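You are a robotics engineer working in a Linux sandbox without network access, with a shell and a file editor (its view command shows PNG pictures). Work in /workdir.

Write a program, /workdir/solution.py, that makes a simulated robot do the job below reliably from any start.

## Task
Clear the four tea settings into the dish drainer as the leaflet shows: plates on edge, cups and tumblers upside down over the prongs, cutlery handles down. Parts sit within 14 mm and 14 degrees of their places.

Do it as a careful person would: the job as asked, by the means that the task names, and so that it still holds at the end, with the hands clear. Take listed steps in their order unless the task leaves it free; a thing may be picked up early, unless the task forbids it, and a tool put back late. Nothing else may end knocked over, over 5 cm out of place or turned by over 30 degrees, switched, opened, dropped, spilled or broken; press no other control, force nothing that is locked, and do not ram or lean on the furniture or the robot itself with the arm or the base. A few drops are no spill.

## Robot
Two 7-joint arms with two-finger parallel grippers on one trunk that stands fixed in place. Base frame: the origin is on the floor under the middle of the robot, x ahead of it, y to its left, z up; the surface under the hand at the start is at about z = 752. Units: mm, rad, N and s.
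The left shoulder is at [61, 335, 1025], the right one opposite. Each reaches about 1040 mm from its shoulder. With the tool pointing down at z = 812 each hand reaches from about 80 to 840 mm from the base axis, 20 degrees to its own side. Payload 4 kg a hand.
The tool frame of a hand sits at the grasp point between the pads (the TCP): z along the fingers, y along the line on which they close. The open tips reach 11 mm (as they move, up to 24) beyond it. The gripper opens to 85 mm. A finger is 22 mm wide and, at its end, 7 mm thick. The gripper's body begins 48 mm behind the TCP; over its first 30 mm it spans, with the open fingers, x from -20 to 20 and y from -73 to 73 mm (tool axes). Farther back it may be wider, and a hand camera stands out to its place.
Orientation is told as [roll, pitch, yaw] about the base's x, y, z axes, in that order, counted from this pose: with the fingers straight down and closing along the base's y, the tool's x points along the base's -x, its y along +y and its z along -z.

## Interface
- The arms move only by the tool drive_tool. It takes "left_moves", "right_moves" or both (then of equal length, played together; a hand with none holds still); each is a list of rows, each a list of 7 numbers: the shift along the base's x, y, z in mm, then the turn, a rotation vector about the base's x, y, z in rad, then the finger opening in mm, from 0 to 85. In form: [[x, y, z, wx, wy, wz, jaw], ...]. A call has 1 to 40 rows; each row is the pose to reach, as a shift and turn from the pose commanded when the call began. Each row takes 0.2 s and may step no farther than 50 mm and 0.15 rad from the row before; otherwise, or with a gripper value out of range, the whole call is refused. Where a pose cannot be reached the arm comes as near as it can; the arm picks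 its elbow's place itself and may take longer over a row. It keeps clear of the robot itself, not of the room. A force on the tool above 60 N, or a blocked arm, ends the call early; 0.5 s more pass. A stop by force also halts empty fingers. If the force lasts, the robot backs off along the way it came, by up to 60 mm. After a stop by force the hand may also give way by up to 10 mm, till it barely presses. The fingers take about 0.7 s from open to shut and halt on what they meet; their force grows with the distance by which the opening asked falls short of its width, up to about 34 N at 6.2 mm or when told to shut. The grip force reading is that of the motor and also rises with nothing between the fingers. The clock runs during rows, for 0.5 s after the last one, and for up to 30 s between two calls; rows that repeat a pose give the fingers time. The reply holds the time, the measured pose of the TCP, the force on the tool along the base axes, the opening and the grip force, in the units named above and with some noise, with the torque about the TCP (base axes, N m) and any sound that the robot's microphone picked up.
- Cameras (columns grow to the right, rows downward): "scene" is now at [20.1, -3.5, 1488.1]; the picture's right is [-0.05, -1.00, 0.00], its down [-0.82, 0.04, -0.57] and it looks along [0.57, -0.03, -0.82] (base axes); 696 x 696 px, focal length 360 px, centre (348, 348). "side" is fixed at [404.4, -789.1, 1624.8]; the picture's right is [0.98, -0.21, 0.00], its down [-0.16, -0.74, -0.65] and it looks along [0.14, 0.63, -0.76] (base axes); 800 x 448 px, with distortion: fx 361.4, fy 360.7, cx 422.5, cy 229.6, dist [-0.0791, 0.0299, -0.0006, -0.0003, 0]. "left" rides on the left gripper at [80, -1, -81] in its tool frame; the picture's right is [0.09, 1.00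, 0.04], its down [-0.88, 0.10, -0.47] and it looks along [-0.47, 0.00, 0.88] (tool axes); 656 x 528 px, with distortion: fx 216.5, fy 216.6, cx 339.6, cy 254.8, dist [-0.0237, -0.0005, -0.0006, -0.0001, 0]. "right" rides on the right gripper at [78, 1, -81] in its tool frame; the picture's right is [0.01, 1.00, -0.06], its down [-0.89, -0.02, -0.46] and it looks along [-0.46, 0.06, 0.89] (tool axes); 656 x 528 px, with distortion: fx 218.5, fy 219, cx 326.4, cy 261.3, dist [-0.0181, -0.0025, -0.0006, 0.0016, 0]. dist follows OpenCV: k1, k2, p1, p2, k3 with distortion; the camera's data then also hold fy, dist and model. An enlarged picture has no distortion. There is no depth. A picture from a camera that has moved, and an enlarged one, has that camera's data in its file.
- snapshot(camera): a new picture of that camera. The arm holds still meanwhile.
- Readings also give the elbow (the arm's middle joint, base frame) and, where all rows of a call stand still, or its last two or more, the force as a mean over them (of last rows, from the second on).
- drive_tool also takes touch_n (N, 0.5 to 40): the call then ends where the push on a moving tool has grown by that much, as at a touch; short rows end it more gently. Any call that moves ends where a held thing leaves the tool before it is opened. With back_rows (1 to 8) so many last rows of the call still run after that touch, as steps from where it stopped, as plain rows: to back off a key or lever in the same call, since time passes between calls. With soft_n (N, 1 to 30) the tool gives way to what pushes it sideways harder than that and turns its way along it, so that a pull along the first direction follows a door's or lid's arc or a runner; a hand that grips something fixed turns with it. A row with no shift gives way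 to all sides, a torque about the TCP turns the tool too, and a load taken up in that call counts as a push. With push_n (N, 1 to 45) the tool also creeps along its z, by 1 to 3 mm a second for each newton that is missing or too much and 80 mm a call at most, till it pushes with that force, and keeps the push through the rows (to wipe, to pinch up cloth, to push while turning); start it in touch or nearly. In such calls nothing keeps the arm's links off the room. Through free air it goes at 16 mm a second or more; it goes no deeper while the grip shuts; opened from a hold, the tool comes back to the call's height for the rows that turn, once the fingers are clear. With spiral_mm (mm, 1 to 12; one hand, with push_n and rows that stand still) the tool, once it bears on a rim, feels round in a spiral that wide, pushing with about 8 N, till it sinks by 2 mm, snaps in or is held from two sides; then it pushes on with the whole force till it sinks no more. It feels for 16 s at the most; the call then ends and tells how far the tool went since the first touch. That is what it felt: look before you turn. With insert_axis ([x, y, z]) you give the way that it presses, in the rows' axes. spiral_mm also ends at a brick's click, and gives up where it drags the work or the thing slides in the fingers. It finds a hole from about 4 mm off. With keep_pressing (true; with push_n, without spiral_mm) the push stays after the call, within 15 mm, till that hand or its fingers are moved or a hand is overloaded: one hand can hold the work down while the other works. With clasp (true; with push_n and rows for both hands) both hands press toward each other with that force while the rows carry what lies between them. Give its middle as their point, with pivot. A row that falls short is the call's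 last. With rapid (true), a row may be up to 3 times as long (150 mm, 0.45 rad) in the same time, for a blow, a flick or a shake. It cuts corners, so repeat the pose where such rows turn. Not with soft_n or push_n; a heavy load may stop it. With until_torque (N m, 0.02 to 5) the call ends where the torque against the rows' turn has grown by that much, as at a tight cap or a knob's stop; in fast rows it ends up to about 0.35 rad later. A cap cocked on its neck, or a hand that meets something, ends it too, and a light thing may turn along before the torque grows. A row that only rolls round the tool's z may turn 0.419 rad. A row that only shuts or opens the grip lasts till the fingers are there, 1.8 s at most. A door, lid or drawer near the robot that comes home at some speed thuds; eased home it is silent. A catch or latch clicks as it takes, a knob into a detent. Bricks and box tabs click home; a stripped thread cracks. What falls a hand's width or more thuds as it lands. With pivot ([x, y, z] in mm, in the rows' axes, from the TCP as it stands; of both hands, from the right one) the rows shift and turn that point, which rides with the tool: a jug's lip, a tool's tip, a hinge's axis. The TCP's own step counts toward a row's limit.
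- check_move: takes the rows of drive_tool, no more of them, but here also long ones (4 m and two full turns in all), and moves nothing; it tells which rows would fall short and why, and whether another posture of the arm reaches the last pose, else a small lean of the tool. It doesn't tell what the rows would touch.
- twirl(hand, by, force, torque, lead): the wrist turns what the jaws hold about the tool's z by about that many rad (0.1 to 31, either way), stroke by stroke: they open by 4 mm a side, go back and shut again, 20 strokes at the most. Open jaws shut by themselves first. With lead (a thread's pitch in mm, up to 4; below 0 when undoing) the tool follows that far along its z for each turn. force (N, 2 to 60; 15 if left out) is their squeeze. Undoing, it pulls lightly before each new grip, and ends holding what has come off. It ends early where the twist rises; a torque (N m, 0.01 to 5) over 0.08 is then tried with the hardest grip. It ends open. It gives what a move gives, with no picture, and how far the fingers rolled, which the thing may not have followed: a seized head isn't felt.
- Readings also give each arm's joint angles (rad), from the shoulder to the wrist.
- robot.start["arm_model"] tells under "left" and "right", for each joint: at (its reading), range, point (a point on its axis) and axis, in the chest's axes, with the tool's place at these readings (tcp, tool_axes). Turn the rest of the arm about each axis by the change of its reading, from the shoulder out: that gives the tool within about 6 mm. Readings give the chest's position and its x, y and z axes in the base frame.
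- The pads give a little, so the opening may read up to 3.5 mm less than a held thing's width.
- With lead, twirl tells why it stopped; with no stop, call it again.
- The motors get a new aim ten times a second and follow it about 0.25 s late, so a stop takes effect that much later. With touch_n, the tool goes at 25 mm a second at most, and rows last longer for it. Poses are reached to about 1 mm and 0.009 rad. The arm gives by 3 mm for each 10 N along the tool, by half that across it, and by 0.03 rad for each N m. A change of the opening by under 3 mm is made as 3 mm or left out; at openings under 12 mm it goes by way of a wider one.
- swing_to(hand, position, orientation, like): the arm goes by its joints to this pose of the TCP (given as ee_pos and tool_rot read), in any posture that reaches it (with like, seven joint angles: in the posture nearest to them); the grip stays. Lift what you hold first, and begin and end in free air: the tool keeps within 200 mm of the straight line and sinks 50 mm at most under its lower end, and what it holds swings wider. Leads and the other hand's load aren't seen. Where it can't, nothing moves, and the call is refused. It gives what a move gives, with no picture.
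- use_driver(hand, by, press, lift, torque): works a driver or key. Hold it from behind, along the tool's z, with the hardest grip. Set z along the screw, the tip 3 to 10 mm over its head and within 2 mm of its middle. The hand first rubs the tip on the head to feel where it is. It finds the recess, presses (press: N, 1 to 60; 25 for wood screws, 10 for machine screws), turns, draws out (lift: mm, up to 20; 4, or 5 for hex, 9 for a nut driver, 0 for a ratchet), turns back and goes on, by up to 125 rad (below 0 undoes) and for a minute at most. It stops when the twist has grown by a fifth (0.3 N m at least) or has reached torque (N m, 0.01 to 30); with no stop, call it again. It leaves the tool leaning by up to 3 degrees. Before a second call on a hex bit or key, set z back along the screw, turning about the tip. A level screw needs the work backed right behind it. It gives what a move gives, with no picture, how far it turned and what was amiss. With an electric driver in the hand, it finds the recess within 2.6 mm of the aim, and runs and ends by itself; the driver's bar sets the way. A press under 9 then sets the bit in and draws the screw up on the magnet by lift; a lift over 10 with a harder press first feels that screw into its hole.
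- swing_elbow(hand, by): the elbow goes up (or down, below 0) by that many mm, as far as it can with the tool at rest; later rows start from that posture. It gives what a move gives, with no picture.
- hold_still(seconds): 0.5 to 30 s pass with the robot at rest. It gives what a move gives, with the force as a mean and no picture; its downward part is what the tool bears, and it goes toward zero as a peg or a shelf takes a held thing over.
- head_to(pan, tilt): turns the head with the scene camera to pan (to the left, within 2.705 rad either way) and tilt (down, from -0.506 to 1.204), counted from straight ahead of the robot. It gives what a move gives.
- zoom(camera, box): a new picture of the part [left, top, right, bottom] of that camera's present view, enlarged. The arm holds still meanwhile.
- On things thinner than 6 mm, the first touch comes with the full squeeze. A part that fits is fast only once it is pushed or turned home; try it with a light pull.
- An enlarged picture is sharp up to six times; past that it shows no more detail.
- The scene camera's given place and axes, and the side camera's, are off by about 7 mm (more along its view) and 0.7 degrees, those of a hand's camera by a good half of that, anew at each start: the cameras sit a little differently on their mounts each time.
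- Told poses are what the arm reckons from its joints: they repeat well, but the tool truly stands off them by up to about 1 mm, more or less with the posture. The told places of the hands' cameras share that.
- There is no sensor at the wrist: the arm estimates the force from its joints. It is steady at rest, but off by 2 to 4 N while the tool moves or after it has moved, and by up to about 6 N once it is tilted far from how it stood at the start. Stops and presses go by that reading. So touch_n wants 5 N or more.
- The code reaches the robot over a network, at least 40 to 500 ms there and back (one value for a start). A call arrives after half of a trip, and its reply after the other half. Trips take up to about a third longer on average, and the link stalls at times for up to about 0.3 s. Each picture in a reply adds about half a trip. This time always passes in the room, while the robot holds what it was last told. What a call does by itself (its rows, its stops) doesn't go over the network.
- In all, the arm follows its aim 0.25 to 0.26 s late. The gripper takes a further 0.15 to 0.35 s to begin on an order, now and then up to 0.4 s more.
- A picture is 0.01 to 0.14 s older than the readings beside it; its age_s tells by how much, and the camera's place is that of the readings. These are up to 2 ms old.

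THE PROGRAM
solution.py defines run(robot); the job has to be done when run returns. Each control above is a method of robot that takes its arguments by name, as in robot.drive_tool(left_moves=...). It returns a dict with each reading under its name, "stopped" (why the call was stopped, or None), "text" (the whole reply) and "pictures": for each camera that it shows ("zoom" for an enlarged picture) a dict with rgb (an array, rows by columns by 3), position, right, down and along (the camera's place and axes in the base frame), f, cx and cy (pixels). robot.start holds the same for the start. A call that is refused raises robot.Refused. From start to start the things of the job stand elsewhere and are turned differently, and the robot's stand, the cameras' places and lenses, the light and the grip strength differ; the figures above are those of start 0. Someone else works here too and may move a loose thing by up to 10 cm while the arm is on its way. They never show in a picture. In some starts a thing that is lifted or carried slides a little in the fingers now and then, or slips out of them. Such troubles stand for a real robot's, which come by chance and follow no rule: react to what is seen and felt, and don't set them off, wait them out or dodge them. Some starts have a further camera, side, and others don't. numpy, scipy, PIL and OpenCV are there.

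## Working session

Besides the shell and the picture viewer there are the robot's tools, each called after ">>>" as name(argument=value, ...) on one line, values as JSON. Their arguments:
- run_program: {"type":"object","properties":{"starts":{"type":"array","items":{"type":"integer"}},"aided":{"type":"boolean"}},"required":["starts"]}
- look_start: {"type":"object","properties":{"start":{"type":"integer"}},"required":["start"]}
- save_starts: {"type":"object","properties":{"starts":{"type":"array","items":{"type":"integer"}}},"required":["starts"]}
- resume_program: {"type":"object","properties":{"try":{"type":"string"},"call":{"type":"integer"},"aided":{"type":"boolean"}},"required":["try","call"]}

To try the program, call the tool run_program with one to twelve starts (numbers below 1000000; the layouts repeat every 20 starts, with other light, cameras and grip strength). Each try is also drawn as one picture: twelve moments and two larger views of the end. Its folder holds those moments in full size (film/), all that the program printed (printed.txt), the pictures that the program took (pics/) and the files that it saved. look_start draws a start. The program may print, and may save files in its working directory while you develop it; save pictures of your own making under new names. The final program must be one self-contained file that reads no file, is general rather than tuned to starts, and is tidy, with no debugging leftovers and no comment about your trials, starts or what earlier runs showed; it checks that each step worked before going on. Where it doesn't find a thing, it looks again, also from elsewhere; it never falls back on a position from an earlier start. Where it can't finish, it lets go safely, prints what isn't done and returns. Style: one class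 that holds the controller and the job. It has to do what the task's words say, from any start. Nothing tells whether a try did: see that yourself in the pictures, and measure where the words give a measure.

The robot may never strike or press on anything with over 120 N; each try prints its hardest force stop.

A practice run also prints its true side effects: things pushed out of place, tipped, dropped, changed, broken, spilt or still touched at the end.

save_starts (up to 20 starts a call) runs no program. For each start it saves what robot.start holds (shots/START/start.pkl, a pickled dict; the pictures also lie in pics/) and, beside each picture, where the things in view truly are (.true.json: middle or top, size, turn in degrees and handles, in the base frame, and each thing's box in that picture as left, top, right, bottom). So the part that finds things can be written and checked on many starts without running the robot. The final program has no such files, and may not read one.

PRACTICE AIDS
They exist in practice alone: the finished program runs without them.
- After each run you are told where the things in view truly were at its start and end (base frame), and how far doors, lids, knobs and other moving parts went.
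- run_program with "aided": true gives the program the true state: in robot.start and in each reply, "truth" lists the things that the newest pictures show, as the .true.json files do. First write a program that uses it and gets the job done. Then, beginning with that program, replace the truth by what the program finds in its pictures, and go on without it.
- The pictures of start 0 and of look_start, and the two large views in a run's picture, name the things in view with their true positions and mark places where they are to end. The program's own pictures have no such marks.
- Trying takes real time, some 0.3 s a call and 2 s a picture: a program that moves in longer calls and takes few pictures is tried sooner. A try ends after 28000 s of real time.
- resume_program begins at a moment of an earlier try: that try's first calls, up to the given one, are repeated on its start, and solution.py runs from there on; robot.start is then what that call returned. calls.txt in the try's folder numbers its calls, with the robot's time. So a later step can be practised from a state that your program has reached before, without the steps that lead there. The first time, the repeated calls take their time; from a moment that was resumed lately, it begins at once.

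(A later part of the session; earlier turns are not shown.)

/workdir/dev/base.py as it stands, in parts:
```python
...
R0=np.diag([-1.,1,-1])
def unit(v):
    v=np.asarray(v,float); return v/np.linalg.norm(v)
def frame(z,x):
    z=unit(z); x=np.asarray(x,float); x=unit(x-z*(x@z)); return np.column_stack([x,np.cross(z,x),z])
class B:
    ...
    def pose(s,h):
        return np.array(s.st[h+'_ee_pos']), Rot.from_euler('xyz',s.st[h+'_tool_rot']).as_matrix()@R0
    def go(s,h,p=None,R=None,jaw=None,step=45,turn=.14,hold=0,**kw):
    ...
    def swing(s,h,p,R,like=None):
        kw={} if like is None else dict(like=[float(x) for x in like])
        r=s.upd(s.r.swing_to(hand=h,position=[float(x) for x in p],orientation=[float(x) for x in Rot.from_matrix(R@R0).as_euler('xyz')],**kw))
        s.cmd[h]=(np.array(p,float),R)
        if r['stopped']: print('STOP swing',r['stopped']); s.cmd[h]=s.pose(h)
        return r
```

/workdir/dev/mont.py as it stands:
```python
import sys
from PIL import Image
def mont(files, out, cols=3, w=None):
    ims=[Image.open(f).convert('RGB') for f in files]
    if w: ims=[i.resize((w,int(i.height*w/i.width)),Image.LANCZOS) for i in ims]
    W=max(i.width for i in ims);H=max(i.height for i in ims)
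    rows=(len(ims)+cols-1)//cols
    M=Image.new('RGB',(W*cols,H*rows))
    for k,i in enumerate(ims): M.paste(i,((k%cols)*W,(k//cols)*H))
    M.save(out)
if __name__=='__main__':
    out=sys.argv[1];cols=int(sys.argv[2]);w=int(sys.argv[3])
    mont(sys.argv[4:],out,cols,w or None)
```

View /workdir/dev/m.png

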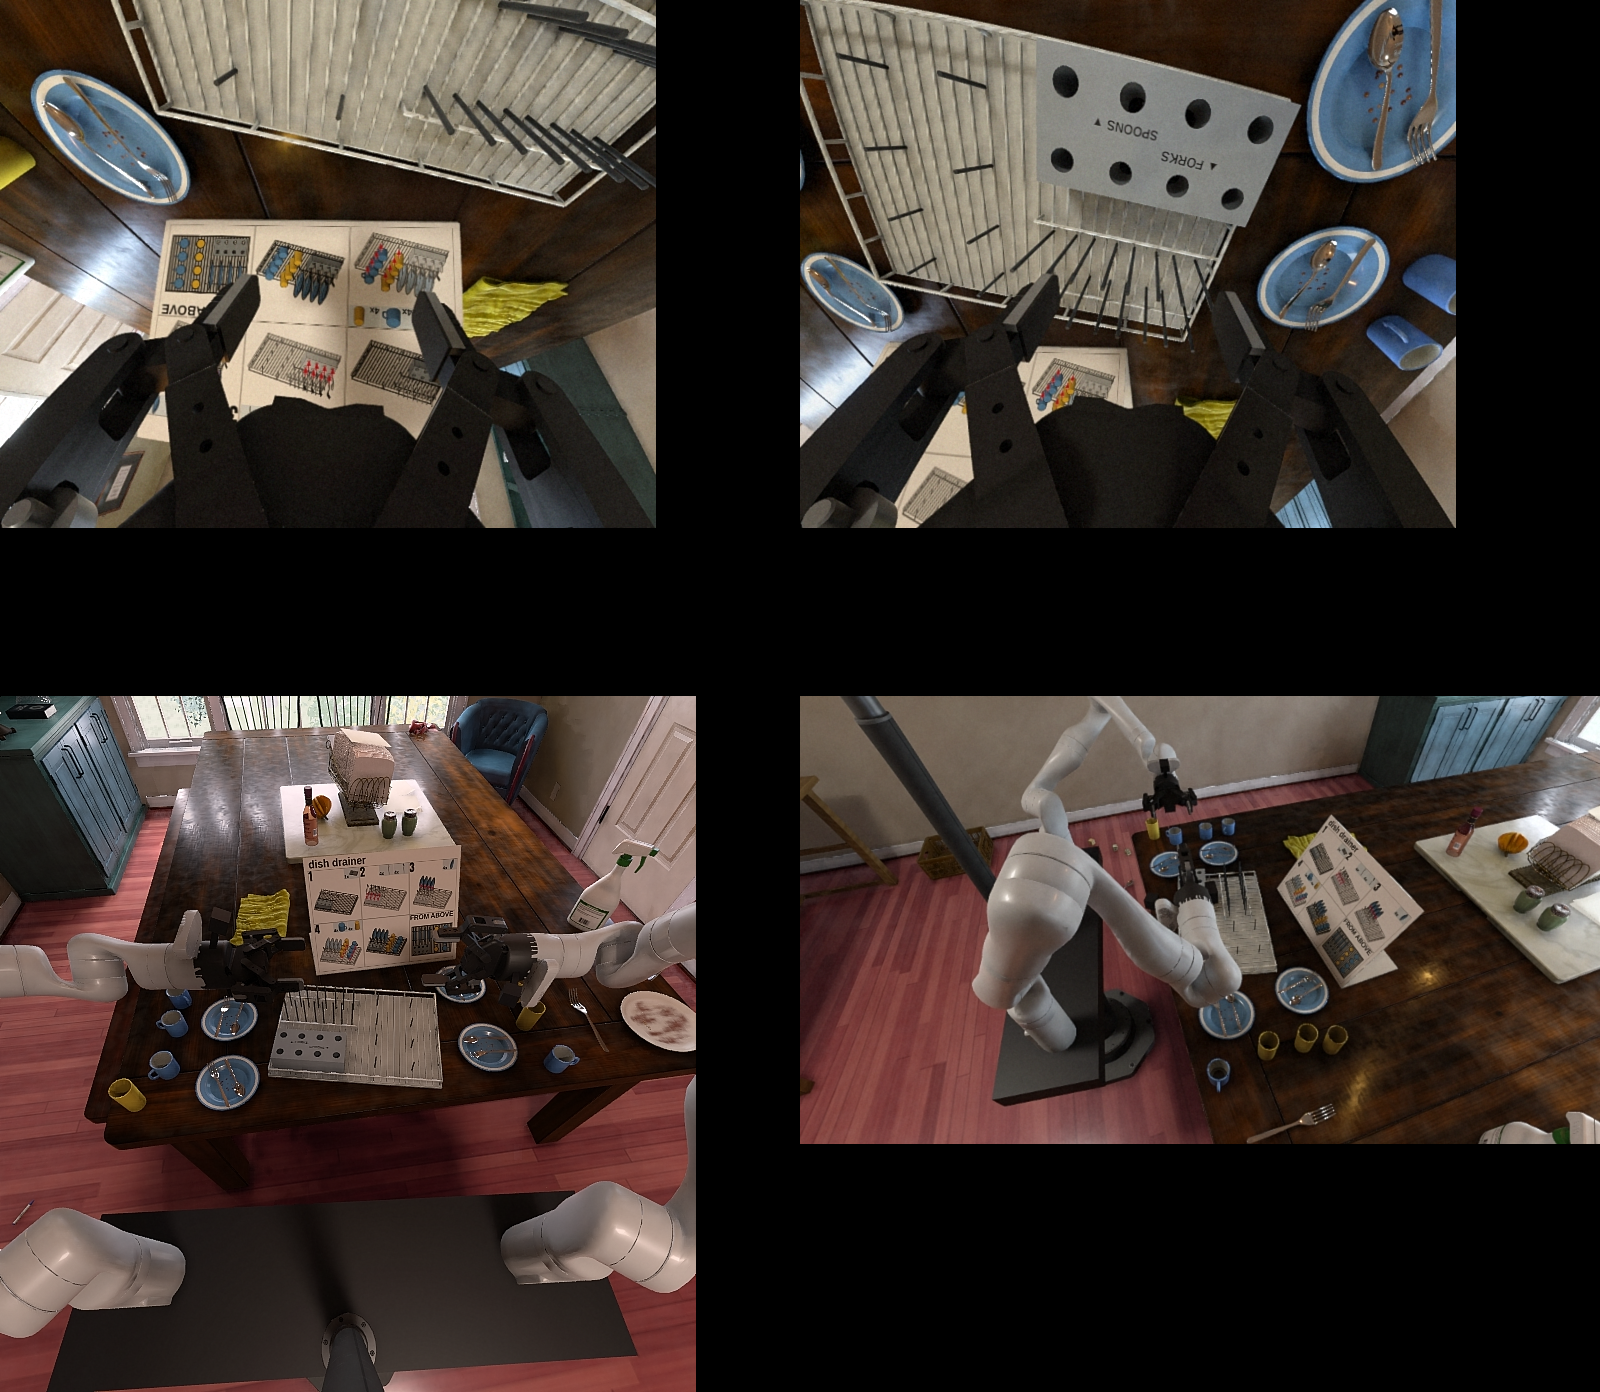

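```bash
cd /workdir && cat >> dev/base.py <<'EOF'
    def campose(s,c):
        p=s.r.start['pictures'][c]
        A=np.column_stack([p['right'],p['down'],p['along']]); o=np.array(p['position'])
        if c in('left','right'):
            p0=np.array(s.r.start[c+'_ee_pos']);Ra=Rot.from_euler('xyz',s.r.start[c+'_tool_rot']).as_matrix()@R0
            p1,R1=s.pose(c); o=p1+R1@Ra.T@(o-p0); A=R1@Ra.T@A
        return o,A,p
    def zoom_at(s,c,pt,rad):
        o,A,p=s.campose(c); q=A.T@(np.array(pt)-o)
        u=p['cx']+p['f']*q[0]/q[2]; v=p['cy']+p['f']*q[1]/q[2]; r=p['f']*rad/q[2]
        H,W=p['rgb'].shape[:2]
        box=[max(0,u-r*W/H),max(0,v-r),min(W,u+r*W/H),min(H,v+r)]
        return s.r.zoom(camera=c,box=[int(round(x)) for x in box])
    def camto(s,h,pos,target,up):
        """tool pose that puts the camera at pos, looking at target, picture-up roughly along up"""
        p=s.r.start['pictures'][h]
        A=np.column_stack([p['right'],p['down'],p['along']]); o=np.array(p['position'])
        p0=np.array(s.r.start[h+'_ee_pos']);Ra=Rot.from_euler('xyz',s.r.start[h+'_tool_rot']).as_matrix()@R0
        mo=Ra.T@(o-p0); mA=Ra.T@A
        z=unit(np.array(target,float)-pos); x=unit(np.cross(-np.array(up,float),z)); C=np.column_stack([x,np.cross(z,x),z])
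        R=Rot.from_matrix(C@mA.T).as_matrix()
        return np.array(pos)-R@mo,R
EOF
cat > dev/e1.py <<'EOF'
def run(robot):
    b=B(robot)
    r=b.go('right',[450,-450,1050],R0)
    R=frame([0.45,0,-1],[-1,0,0])
    r=b.go('left',[690,-100,930],R)
    for box in ([165,228,255,300],[255,228,350,304],[350,225,455,309],[245,325,350,409]):
        robot.zoom(camera='left',box=box)
    R=frame([1.2,-0.2,-1],[-1,0,0])
    r=b.go('left',[770,-130,930],R)
    robot.snapshot(camera='left')
    b.zoom_at('left',[815,-140,800],35)
    b.zoom_at('left',[815,-250,800],35)
    b.go('left',[600,0,1000],R0)
    for p in ([560,60,900],[660,60,920],[560,-140,900],[680,-140,900],[600,-50,1000]):
        b.go('left',p,R0,hold=3)
        robot.snapshot(camera='left')
        b.zoom_at('left',[p[0]-70,p[1],790],90 if p[2]<950 else 170)
    b.go('left',[490,254,900],R0,hold=3)
    b.zoom_at('left',[429,254,765],80)
    # low side views of plate, cup and tumbler
    b.go('left',[300,300,950],R0)
    R=frame([1,0,-0.6],[0,0,-1])
    b.go('left',[300,300,950],frame([0.7,0,-1],[-1,0,0]))
    b.go('left',[290,300,790],frame([0.7,0,-1],[-1,0,0]),hold=3)
    robot.snapshot(camera='left')
    b.zoom_at('left',[429,254,765],65)
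    b.zoom_at('left',[388,454,790],55)
    b.zoom_at('left',[480,410,780],45)
    b.zoom_at('left',[480,60,790],90)
    b.go('left',[300,300,1050],R0)
    r=b.swing('left',[450,0,1050],frame([0,-1,0],[0,0,1]))
    b.go('right',[530,-30,1200],R0,hold=3)
    for j in (85,50,25,0):
        b.go('left',jaw=j,hold=5)
        print(j,b.pose('left'),b.st['left_opening'],b.st['left_gripper_force'])
        b.zoom_at('right',[450,40,1050],85)
    robot.snapshot(camera='right')
    b.go('left',R=frame([0,-1,0],[-1,0,0]),hold=3)
    print(b.pose('left'))
    robot.snapshot(camera='right')
    b.zoom_at('right',[420,50,1050],100)
    b.zoom_at('scene',[420,100,1050],150)
EOF
cat dev/base.py dev/e1.py > solution.py
```

```text
(no output)
```

>>> run_program(starts=[0], aided=true)

```text
start 0: the program ran to its end; ended at 64 s after 52 calls; force stops 0; side effects: none; picture: runs/004_start0/film.png
truly, at the start (base frame, mm): dish drainer middle [557.0, -53.0, 799.0], turned -97.0 degrees; blue cake plate middle [429.0, 254.0, 762.0], turned -62.0 degrees; cake fork middle [420.0, 272.0, 773.0], turned 28.0 degrees; coffee spoon middle [437.0, 241.0, 771.0], turned -152.0 degrees; blue cup middle [680.0, 407.0, 778.0], turned -129.0 degrees; yellow tumbler middle [666.0, -493.0, 790.0], turned 95.0 degrees; blue cake plate middle [616.0, 276.0, 762.0], turned -94.0 degrees; cake fork middle [618.0, 295.0, 773.0], turned -4.0 degrees; coffee spoon middle [616.0, 253.0, 772.0], turned 176.0 degrees; blue cup middle [591.0, 414.0, 778.0], turned 96.0 degrees; yellow tumbler middle [572.0, -490.0, 790.0], turned 59.0 degrees; blue cake plate middle [500.0, -371.0, 762.0], turned 3.0 degrees; cake fork middle [480.0, -372.0, 773.0], turned 93.0 degrees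; coffee spoon middle [520.0, -370.0, 771.0], turned 93.0 degrees; blue cup middle [444.0, -531.0, 778.0], turned -103.0 degrees; yellow tumbler middle [388.0, 454.0, 790.0], turned -93.0 degrees
truly, at the end (base frame, mm): dish drainer middle [557.0, -53.0, 799.0], turned -97.0 degrees; blue cake plate middle [429.0, 254.0, 762.0], turned -62.0 degrees; cake fork middle [420.0, 272.0, 773.0], turned 28.0 degrees; coffee spoon middle [437.0, 241.0, 771.0], turned -152.0 degrees; blue cup middle [680.0, 407.0, 778.0], turned -129.0 degrees; yellow tumbler middle [666.0, -493.0, 790.0], turned 95.0 degrees; blue cake plate middle [616.0, 276.0, 762.0], turned -94.0 degrees; cake fork middle [618.0, 295.0, 773.0], turned -4.0 degrees; coffee spoon middle [616.0, 253.0, 772.0], turned 176.0 degrees; blue cup middle [591.0, 414.0, 778.0], turned 96.0 degrees; yellow tumbler middle [572.0, -490.0, 790.0], turned 59.0 degrees; blue cake plate middle [500.0, -371.0, 762.0], turned 3.0 degrees; cake fork middle [480.0, -372.0, 773.0], turned 93.0 degrees; coffee spoon middle [520.0, -370.0, 771.0], turned 93.0 degrees; blue cup middle [444.0, -531.0, 778.0], turned -103.0 degrees; yellow tumbler middle [388.0, 454.0, 790.0], turned -93.0 degrees
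STOP left None [ 598.3 -138.5  899.4] [ 680. -140.  900.]
STOP left None [301.7 299.8 950.6] [290. 300. 790.]
STOP right None [ 513.1 -116.5 1169.2] [ 530.  -30. 1200.]
85 (array([ 4.503e+02, -2.000e-01,  1.050e+03]), array([[-1.75463141e-04, -9.99999260e-01,  1.20366382e-03],
       [ 1.03418857e-04, -1.20368198e-03, -9.99999270e-01],
       [ 9.99999979e-01, -1.75338531e-04,  1.03629983e-04]])) 85.3 0.1
50 (array([ 4.503e+02, -2.000e-01,  1.050e+03]), array([[-1.74525278e-04, -9.99999260e-01,  1.20366373e-03],
       [ 1.04993816e-04, -1.20368207e-03, -9.99999270e-01],
       [ 9.99999979e-01, -1.74398773e-04,  1.05203811e-04]])) 50.5 0.1
25 (array([ 4.503e+02, -2.000e-01,  1.050e+03]), array([[-1.73679751e-04, -9.99997557e-01,  2.20366215e-03],
       [ 1.06386643e-04, -2.20368065e-03, -9.99997566e-01],
       [ 9.99999979e-01, -1.73444888e-04,  1.06769118e-04]])) 25.2 0.0
0 (array([ 4.503e+02, -2.000e-01,  1.050e+03]), array([[-1.73466631e-04, -9.99991150e-01,  4.20365150e-03],
       [ 1.06733790e-04, -4.20367006e-03, -9.99991159e-01],
       [ 9.99999979e-01, -1.73016425e-04,  1.07462042e-04]])) 0.0 24.7
(array([4.5070e+02, 3.0000e-01, 1.0502e+03]), array([[-0.99999   , -0.00199517,  0.00400239],
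       [-0.00399998, -0.00121166, -0.99999127],
       [ 0.002     , -0.99999728,  0.00120367]]))
```

```bash
cd /workdir; ls runs/004_start0/pics/*.png | xargs -n1 basename | tr '\n' ' '; python3 - <<'EOF'
from PIL import Image
import glob
fs=sorted(glob.glob('runs/004_start0/pics/*.png'))[4:]
M=Image.new('RGB',(656*3,528*2))
for k,f in enumerate([fs[i] for i in (0,1,2,3,5,6)]):
    M.paste(Image.open(f).rotate(180),((k%3)*656,(k//3)*528))
M.save('dev/m.png')
EOF
```

```text
000_left.png 000_right.png 000_scene.png 000_side.png 004_zoom.png 005_zoom.png 006_zoom.png 007_zoom.png 009_left.png 010_zoom.png 011_zoom.png 015_left.png 016_zoom.png 018_left.png 019_zoom.png 022_left.png 023_zoom.png 026_left.png 027_zoom.png 029_left.png 030_zoom.png 033_zoom.png 037_left.png 039_zoom.png 040_zoom.png 041_zoom.png 042_zoom.png 049_zoom.png 051_zoom.png 054_zoom.png 056_zoom.png 057_right.png 060_right.png 061_zoom.png 062_zoom.png 
```

View /workdir/dev/m.png

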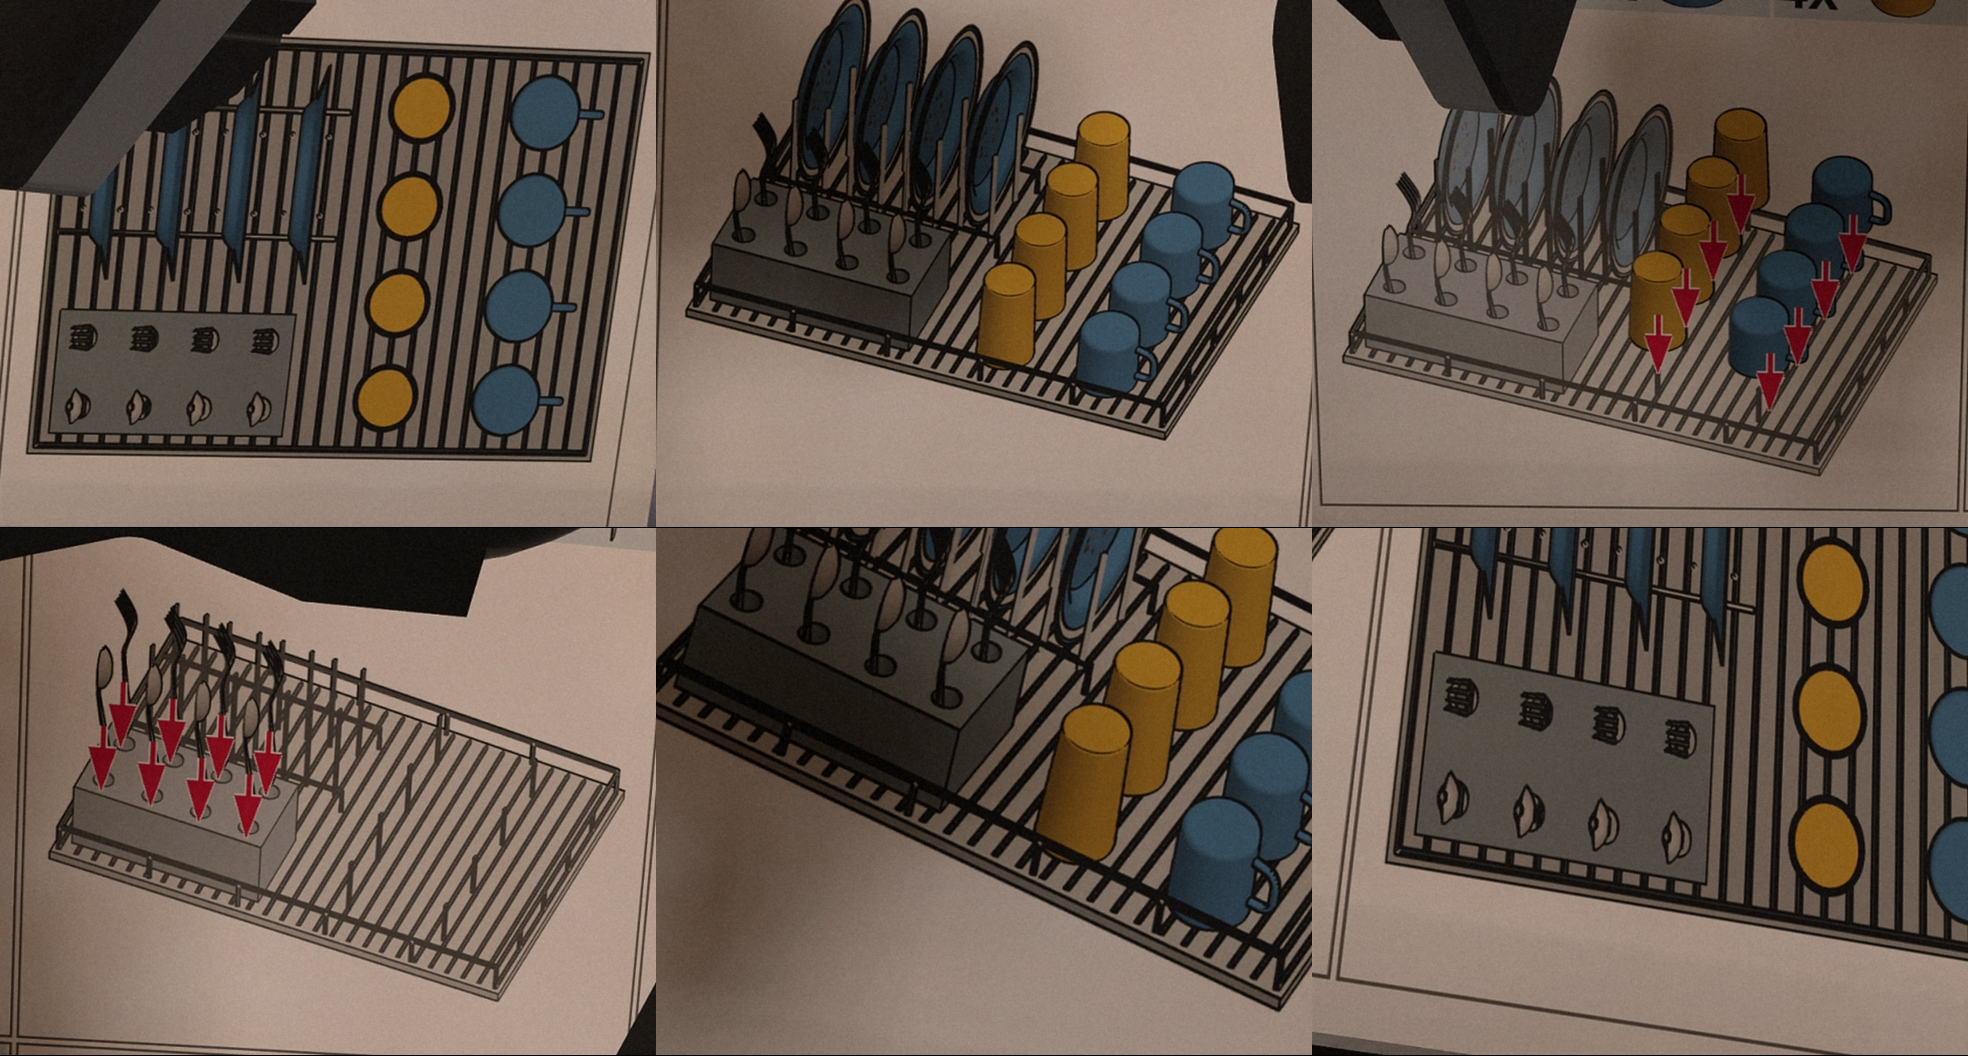

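```bash
cd /workdir && python3 dev/mont.py dev/m.png 3 0 runs/004_start0/pics/{016,019,023,030,033,042}_zoom.png; python3 dev/mont.py dev/m2.png 3 0 runs/004_start0/pics/{049,051,056,061,062}_zoom.png runs/004_start0/pics/060_right.png
```

```text
(no output)
```

View /workdir/dev/m.png

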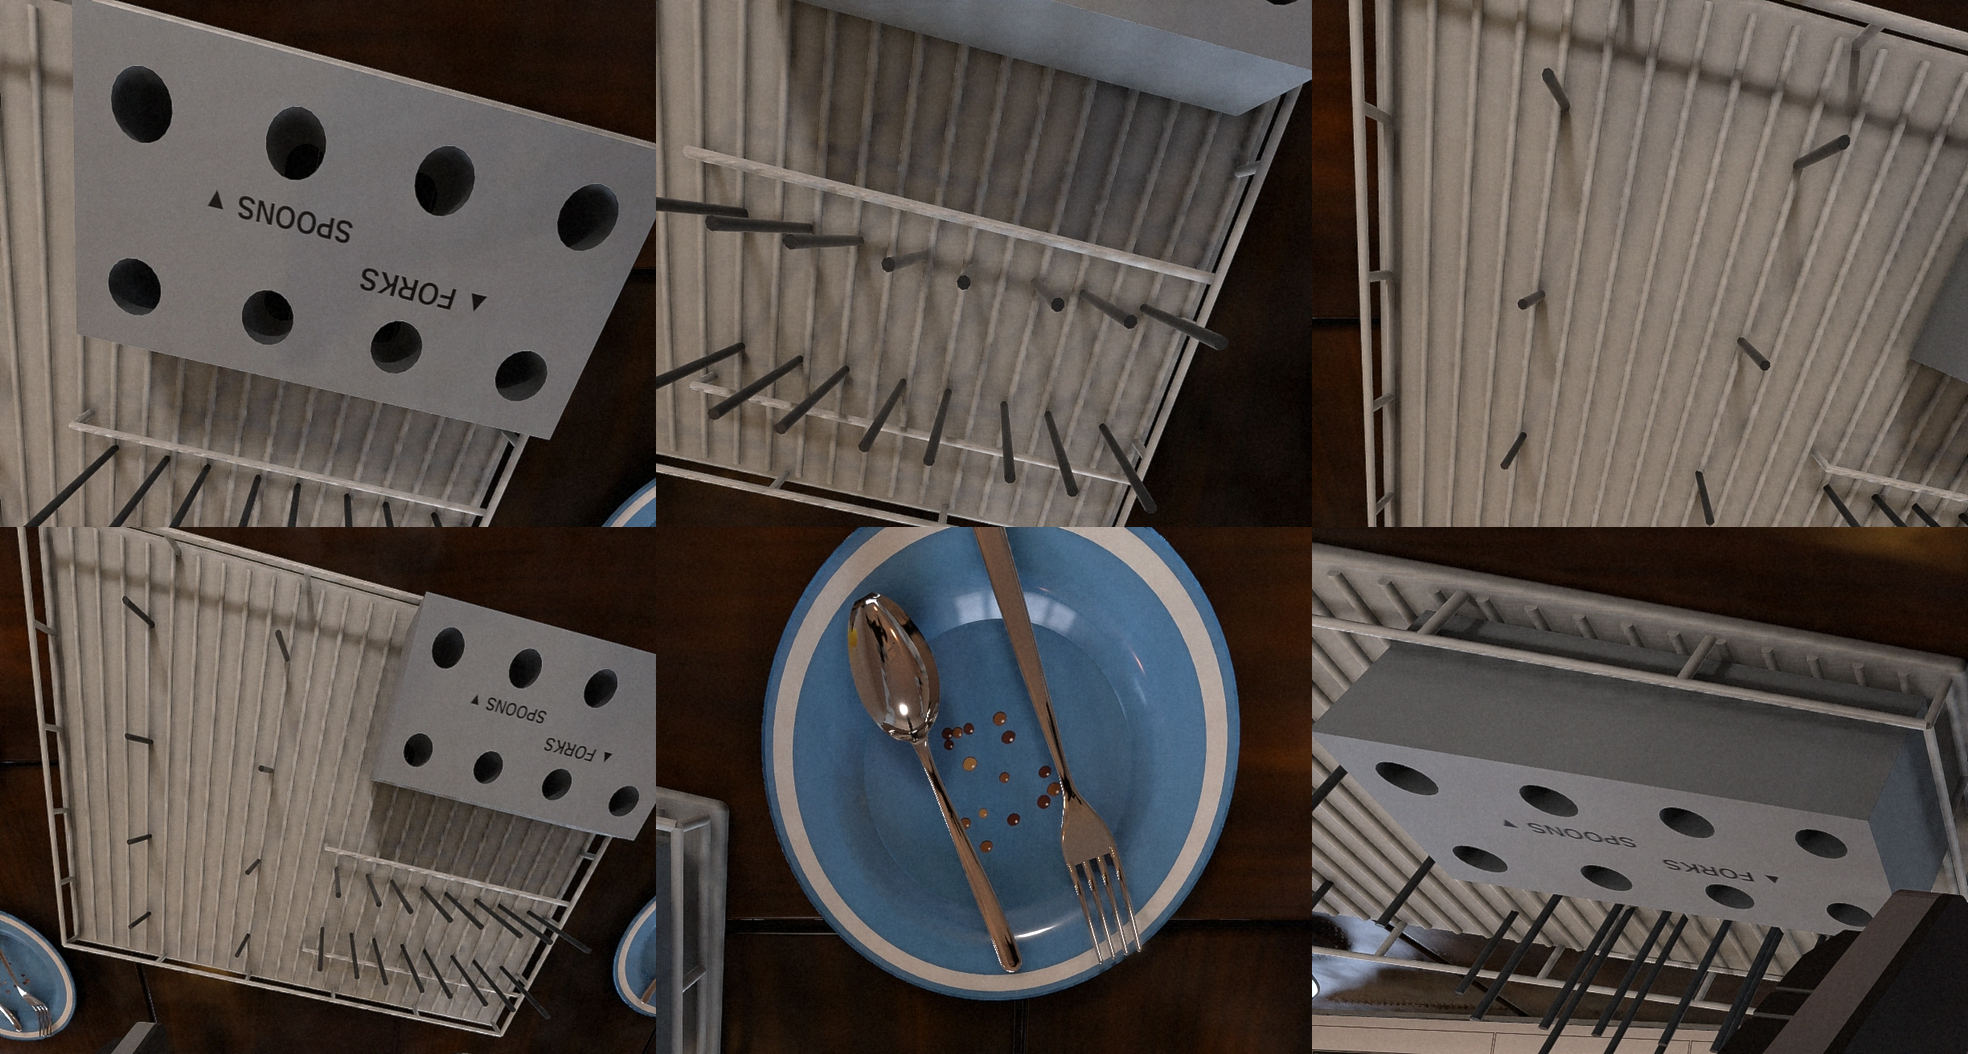

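View /workdir/dev/m2.png

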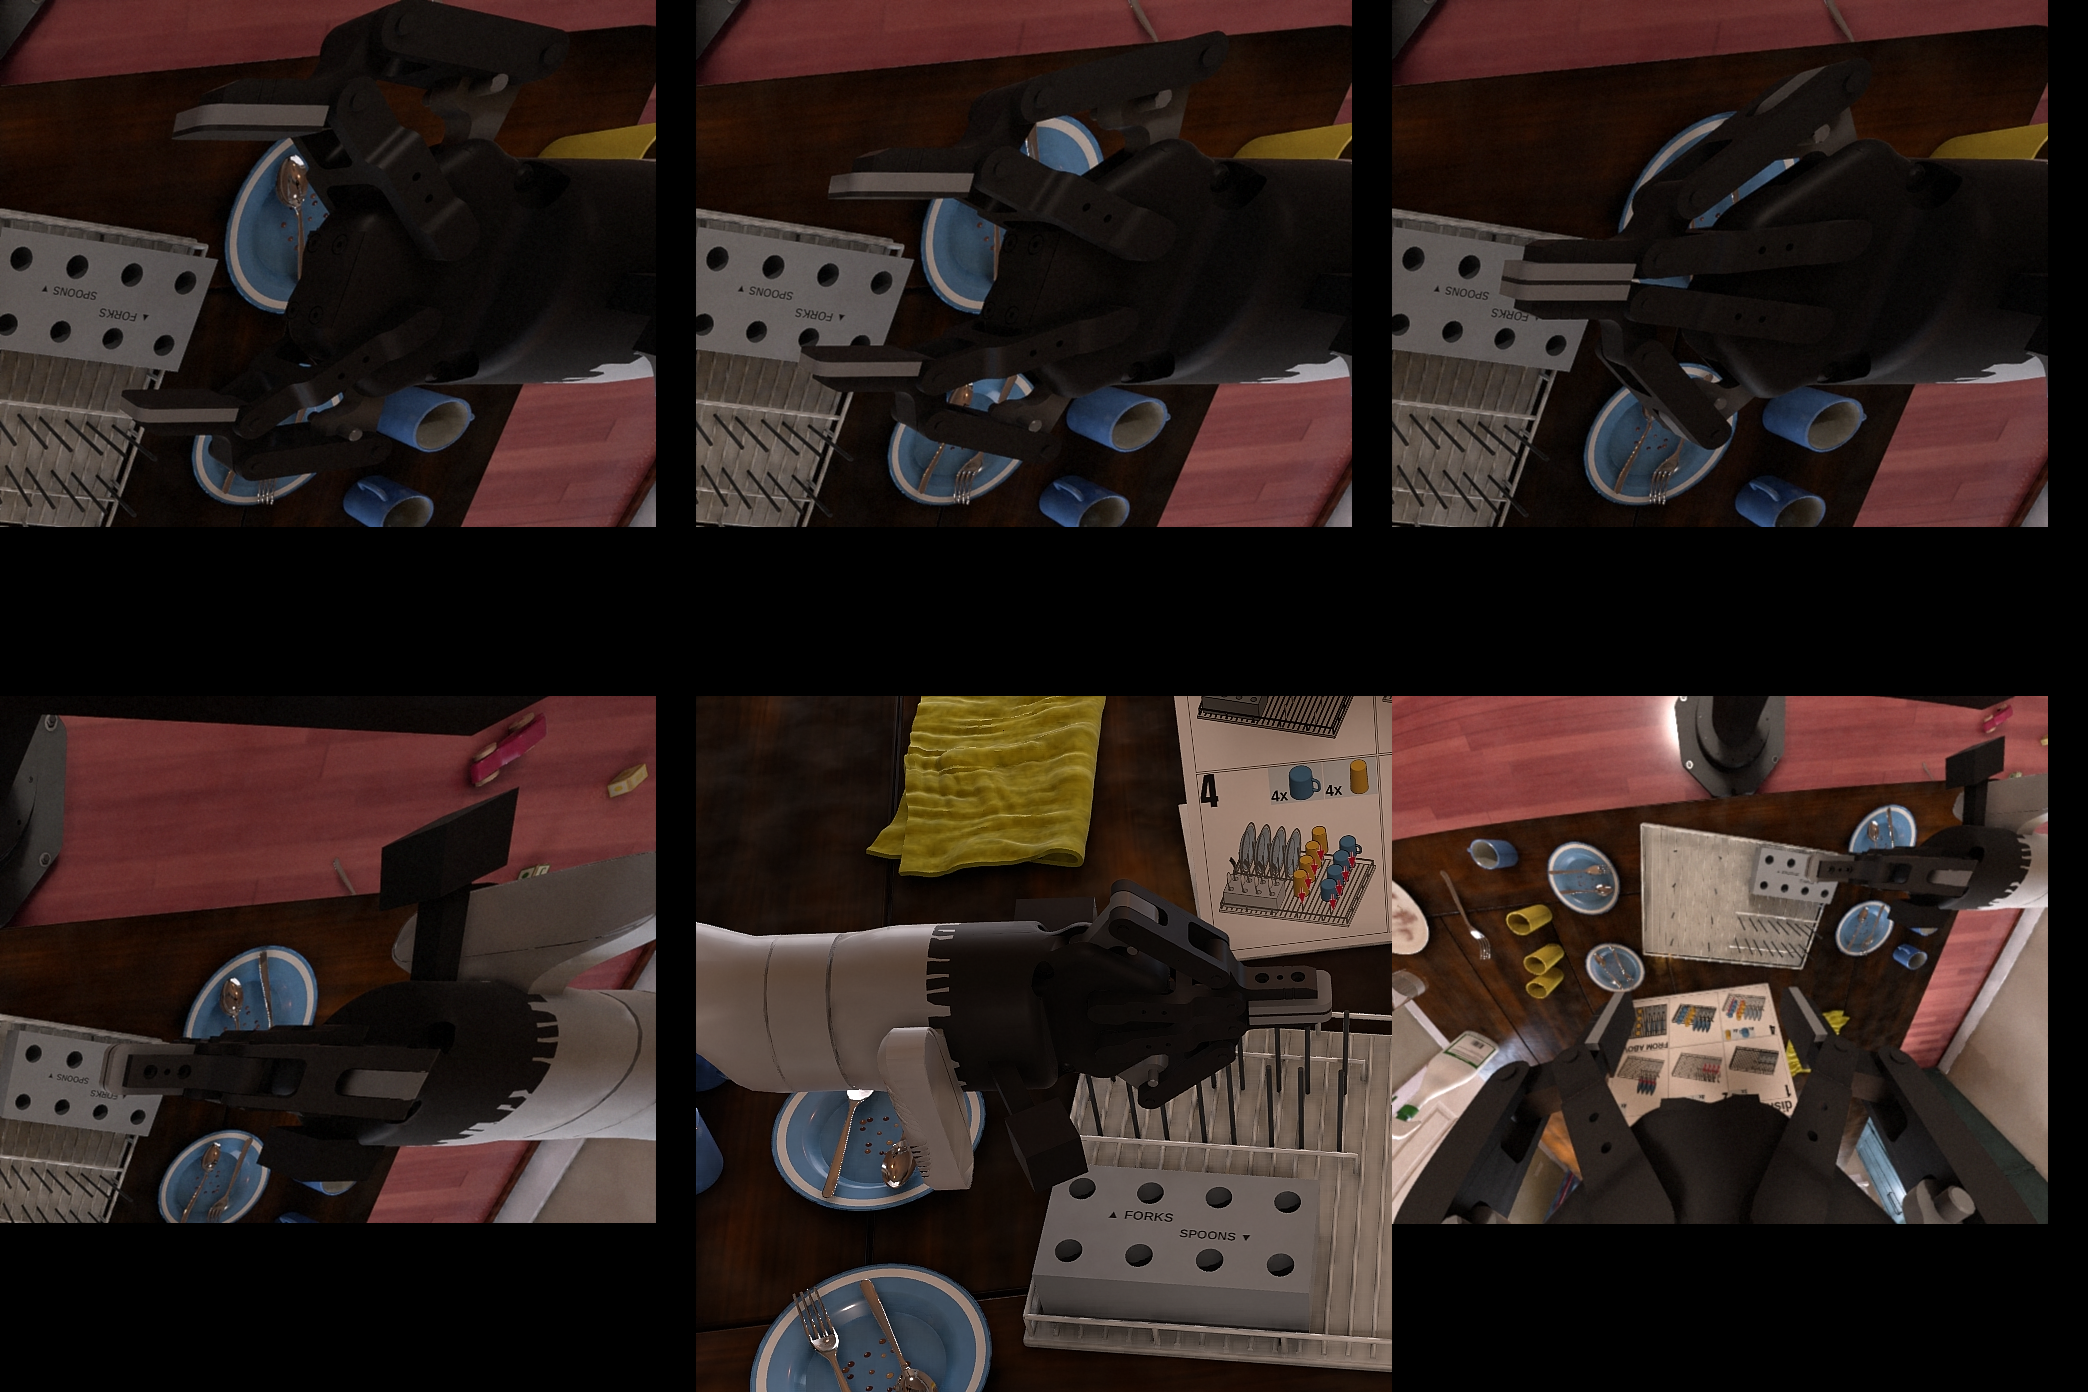

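```bash
cd /workdir && cat > dev/vis.py <<'EOF'
import numpy as np, json, cv2
from PIL import Image
from scipy.spatial.transform import Rotation as Rot
def load(path):
    path=path.replace('.png','')
    p=json.load(open(path+'.json')); p['rgb']=np.array(Image.open(path+'.png').convert('RGB')); return p
class Cam:
    def __init__(s,p,fix=np.zeros(6)):
        s.p=p; A=Rot.from_matrix(np.column_stack([p['right'],p['down'],p['along']])).as_matrix()
        s.o=np.array(p['position'])+A@fix[:3]; s.A=A@Rot.from_rotvec(fix[3:6]).as_matrix()
        s.f=np.array([p['f'],p.get('fy',p['f'])]); s.c=np.array([p['cx'],p['cy']])-.5; s.d=np.array(p.get('dist',[0]*5),float); s.rgb=p['rgb']
    def proj(s,P):
        q=(np.asarray(P,float)-s.o)@s.A; x=q[...,0]/q[...,2]; y=q[...,1]/q[...,2]; r=x*x+y*y; k1,k2,p1,p2,k3=s.d
        g=1+r*(k1+r*(k2+r*k3))
        return np.stack([x*g+2*p1*x*y+p2*(r+2*x*x),y*g+p1*(r+2*y*y)+2*p2*x*y],-1)*s.f+s.c
    def ray(s,uv):
        n=((np.asarray(uv,float)-s.c)/s.f).reshape(-1,1,2)
        n=cv2.undistortPoints(n,np.eye(3),s.d).reshape(-1,2)
        d=np.c_[n,np.ones(len(n))]@s.A.T; return d/np.linalg.norm(d,axis=1)[:,None]
    def at(s,uv,z):
        d=s.ray(uv); return s.o+d*((z-s.o[2])/d[:,2])[:,None]
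    def ortho(s,o,ex,ey,w,h,res):
        a,b=np.meshgrid(np.arange(-w,w,res),np.arange(-h,h,res))
        uv=s.proj(np.array(o)+a[...,None]*np.array(ex)+b[...,None]*np.array(ey)).astype(np.float32)
        return cv2.remap(s.rgb,uv[...,0],uv[...,1],cv2.INTER_LINEAR)
def tri(obs):
    M=np.zeros((3,3));b=np.zeros(3)
    for c,uv in obs:
        d=c.ray(uv)[0];Q=np.eye(3)-np.outer(d,d);M+=Q;b+=Q@c.o
    P=np.linalg.solve(M,b); return P,max(np.linalg.norm(c.proj(P)-uv) for c,uv in obs)
EOF
cat > dev/e1.py <<'EOF'
def run(robot):
    b=B(robot)
    r=b.go('right',[450,-450,1050],R0)
    def Y(a,t=0):
        return Rot.from_euler('z',a,degrees=True).as_matrix()@Rot.from_euler('y',t,degrees=True).as_matrix()@R0
    for p,a,t in (([570,60,900],0,0),([480,150,920],90,0),([400,60,900],170,0),([400,160,980],130,20),([520,0,1000],20,-15)):
        b.go('left',p,Y(a,t),hold=4)
        b.zoom_at('left',[485,65,812],105)
        b.zoom_at('left',[620,40,800],105)
        b.zoom_at('left',[550,-150,780],130)
    b.go('left',[330,300,1000],Y(90))
    # side views from beyond the table's left edge
    b.swing('left',[450,560,950],frame([0,-1,-0.3],[1,0,0]))
    b.go('left',[450,660,950])
    print(b.st['left_joint angles'])
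    b.go('left',[400,660,770],frame([0,-1,-0.1],[1,0,0]),hold=4)
    robot.snapshot(camera='left')
    b.zoom_at('left',[388,454,790],50)
    b.zoom_at('left',[480,410,780],45)
    b.zoom_at('left',[680,407,780],45)
    b.go('left',[400,660,950])
    b.go('right',[250,-50,1000],R0)
    b.swing('right',[260,130,950],frame([0,1,-0.6],[1,0,0]))
    b.go('right',[240,200,950])
    b.go('right',[240,200,780],hold=4)
    robot.snapshot(camera='right')
    b.zoom_at('right',[429,254,765],65)
    robot.snapshot(camera='scene')
EOF
cat dev/base.py dev/e1.py > solution.py; python3 - <<'EOF'
import sys; sys.path.insert(0,'dev')
from vis import *
c=Cam(load('runs/003_start0/pics/012_scene'))
print(c.at([[86,415],[103,443],[690,372],[203,42],[315,277],[455,265],[660,325],[590,225],[655,272]],752).round())
s=Cam(load('runs/003_start0/pics/013_side'))
for a,b in (([303,162],[530,120]),([460,149],[623,216]),([315,277],[477,195]),([455,265],[548,290])): print(tri([(c,a),(s,b)]))
print(tri([(c,[100,518]),(s,[300,150])]),tri([(c,[572,497]),(s,[302,391])]))
EOF
```

```text
[[ 372.  555.  752.]
 [ 306.  497.  752.]
 [ 418. -833.  752.]
 [2762.  731.  752.]
 [ 774.   55.  752.]
 [ 805. -356.  752.]
 [ 559. -838.  752.]
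 [ 970. -832.  752.]
 [ 750. -928.  752.]]
(array([ 923.20394211,   69.92633295, 1012.62928407]), np.float64(3.3883527247674285))
(array([ 982.51371851, -341.94211904, 1006.05255767]), np.float64(3.6133887486503933))
(array([783.90841617,  56.75113705, 744.44602023]), np.float64(0.5661901443005617))
(array([ 848.78842136, -361.03669333,  735.56211831]), np.float64(7.040174338474381))
(array([168.53383884, 470.86614903, 730.43163959]), np.float64(2.846017138270424)) (array([ 167.91138972, -471.72634088,  701.87183433]), np.float64(1.7242847797968404))
```

>>> run_program(starts=[0], aided=true)

```text
start 0: the program crashed; ended at 11 s after 9 calls; force stops 0; side effects: none; picture: runs/005_start0/film.png
truly, at the start (base frame, mm): dish drainer middle [557.0, -53.0, 799.0], turned -97.0 degrees; blue cake plate middle [429.0, 254.0, 762.0], turned -62.0 degrees; cake fork middle [420.0, 272.0, 773.0], turned 28.0 degrees; coffee spoon middle [437.0, 241.0, 771.0], turned -152.0 degrees; blue cup middle [680.0, 407.0, 778.0], turned -129.0 degrees; yellow tumbler middle [666.0, -493.0, 790.0], turned 95.0 degrees; blue cake plate middle [616.0, 276.0, 762.0], turned -94.0 degrees; cake fork middle [618.0, 295.0, 773.0], turned -4.0 degrees; coffee spoon middle [616.0, 253.0, 772.0], turned 176.0 degrees; blue cup middle [591.0, 414.0, 778.0], turned 96.0 degrees; yellow tumbler middle [572.0, -490.0, 790.0], turned 59.0 degrees; blue cake plate middle [500.0, -371.0, 762.0], turned 3.0 degrees; cake fork middle [480.0, -372.0, 773.0], turned 93.0 degrees; coffee spoon middle [520.0, -370.0, 771.0], turned 93.0 degrees; blue cup middle [444.0, -531.0, 778.0], turned -103.0 degrees; yellow tumbler middle [388.0, 454.0, 790.0], turned -93.0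 degrees
truly, at the end (base frame, mm): dish drainer middle [557.0, -53.0, 799.0], turned -97.0 degrees; blue cake plate middle [429.0, 254.0, 762.0], turned -62.0 degrees; cake fork middle [420.0, 272.0, 773.0], turned 28.0 degrees; coffee spoon middle [437.0, 241.0, 771.0], turned -152.0 degrees; blue cup middle [680.0, 407.0, 778.0], turned -129.0 degrees; yellow tumbler middle [666.0, -493.0, 790.0], turned 95.0 degrees; blue cake plate middle [616.0, 276.0, 762.0], turned -94.0 degrees; cake fork middle [618.0, 295.0, 773.0], turned -4.0 degrees; coffee spoon middle [616.0, 253.0, 772.0], turned 176.0 degrees; blue cup middle [591.0, 414.0, 778.0], turned 96.0 degrees; yellow tumbler middle [572.0, -490.0, 790.0], turned 59.0 degrees; blue cake plate middle [500.0, -371.0, 762.0], turned 3.0 degrees; cake fork middle [480.0, -372.0, 773.0], turned 93.0 degrees; coffee spoon middle [520.0, -370.0, 771.0], turned 93.0 degrees; blue cup middle [444.0, -531.0, 778.0], turned -103.0 degrees; yellow tumbler middle [388.0, 454.0, 790.0], turned -93.0 degrees
Traceback (most recent call last):
  File "solution.py", line 68, in run
    b.zoom_at('left',[550,-150,780],130)
    ~~~~~~~~~^^^^^^^^^^^^^^^^^^^^^^^^^^^
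  File "solution.py", line 49, in zoom_at
    return s.r.zoom(camera=c,box=[int(round(x)) for x in box])
           ~~~~~~~~^^^^^^^^^^^^^^^^^^^^^^^^^^^^^^^^^^^^^^^^^^^
Refused: -153 is not a number from 0 to 528
```

```bash
cd /workdir && python3 - <<'EOF'
s=open('dev/base.py').read()
s=s.replace("        box=[max(0","        if q[2]<0 or not(0<u<W and 0<v<H): print('out of view',pt); return\n        box=[max(0")
open('dev/base.py','w').write(s)
EOF
cat dev/base.py dev/e1.py > solution.py
```

```text
(no output)
```

>>> run_program(starts=[0], aided=true)

```text
start 0: the program ran to its end; ended at 55 s after 31 calls; force stops 0; side effects: none; picture: runs/006_start0/film.png
truly, at the start (base frame, mm): dish drainer middle [557.0, -53.0, 799.0], turned -97.0 degrees; blue cake plate middle [429.0, 254.0, 762.0], turned -62.0 degrees; cake fork middle [420.0, 272.0, 773.0], turned 28.0 degrees; coffee spoon middle [437.0, 241.0, 771.0], turned -152.0 degrees; blue cup middle [680.0, 407.0, 778.0], turned -129.0 degrees; yellow tumbler middle [666.0, -493.0, 790.0], turned 95.0 degrees; blue cake plate middle [616.0, 276.0, 762.0], turned -94.0 degrees; cake fork middle [618.0, 295.0, 773.0], turned -4.0 degrees; coffee spoon middle [616.0, 253.0, 772.0], turned 176.0 degrees; blue cup middle [591.0, 414.0, 778.0], turned 96.0 degrees; yellow tumbler middle [572.0, -490.0, 790.0], turned 59.0 degrees; blue cake plate middle [500.0, -371.0, 762.0], turned 3.0 degrees; cake fork middle [480.0, -372.0, 773.0], turned 93.0 degrees; coffee spoon middle [520.0, -370.0, 771.0], turned 93.0 degrees; blue cup middle [444.0, -531.0, 778.0], turned -103.0 degrees; yellow tumbler middle [388.0, 454.0, 790.0], turned -93.0 degrees
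truly, at the end (base frame, mm): dish drainer middle [557.0, -53.0, 799.0], turned -97.0 degrees; blue cake plate middle [429.0, 254.0, 762.0], turned -62.0 degrees; cake fork middle [420.0, 272.0, 773.0], turned 28.0 degrees; coffee spoon middle [437.0, 241.0, 771.0], turned -152.0 degrees; blue cup middle [680.0, 407.0, 778.0], turned -129.0 degrees; yellow tumbler middle [666.0, -493.0, 790.0], turned 95.0 degrees; blue cake plate middle [616.0, 276.0, 762.0], turned -94.0 degrees; cake fork middle [618.0, 295.0, 773.0], turned -4.0 degrees; coffee spoon middle [616.0, 253.0, 772.0], turned 176.0 degrees; blue cup middle [591.0, 414.0, 778.0], turned 96.0 degrees; yellow tumbler middle [572.0, -490.0, 790.0], turned 59.0 degrees; blue cake plate middle [500.0, -371.0, 762.0], turned 3.0 degrees; cake fork middle [480.0, -372.0, 773.0], turned 93.0 degrees; coffee spoon middle [520.0, -370.0, 771.0], turned 93.0 degrees; blue cup middle [444.0, -531.0, 778.0], turned -103.0 degrees; yellow tumbler middle [388.0, 454.0, 790.0], turned -93.0 degrees
out of view [550, -150, 780]
out of view [620, 40, 800]
out of view [550, -150, 780]
out of view [550, -150, 780]
STOP left None [450.1 596.4 950.5] [450. 660. 950.]
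[-1.229, 1.415, -1.077, 0.728, -0.028, 2.054, 0.4]
STOP left None [447.2 600.6 941.4] [400. 660. 770.]
out of view [680, 407, 780]
STOP left None [445.4 604.6 942.3] [400. 660. 950.]
out of view [429, 254, 765]
```

```bash
cd /workdir && ls runs/006_start0/pics/*.png | xargs -n1 basename | tr '\n' ' '; python3 dev/mont.py dev/m.png 5 400 $(ls runs/006_start0/pics/*.png | tail -n +5)
```

```text
000_left.png 000_right.png 000_scene.png 000_side.png 003_zoom.png 004_zoom.png 006_zoom.png 008_zoom.png 009_zoom.png 012_zoom.png 015_zoom.png 016_zoom.png 019_zoom.png 020_zoom.png 021_zoom.png 027_left.png 028_zoom.png 029_zoom.png 037_right.png 038_scene.png 
```

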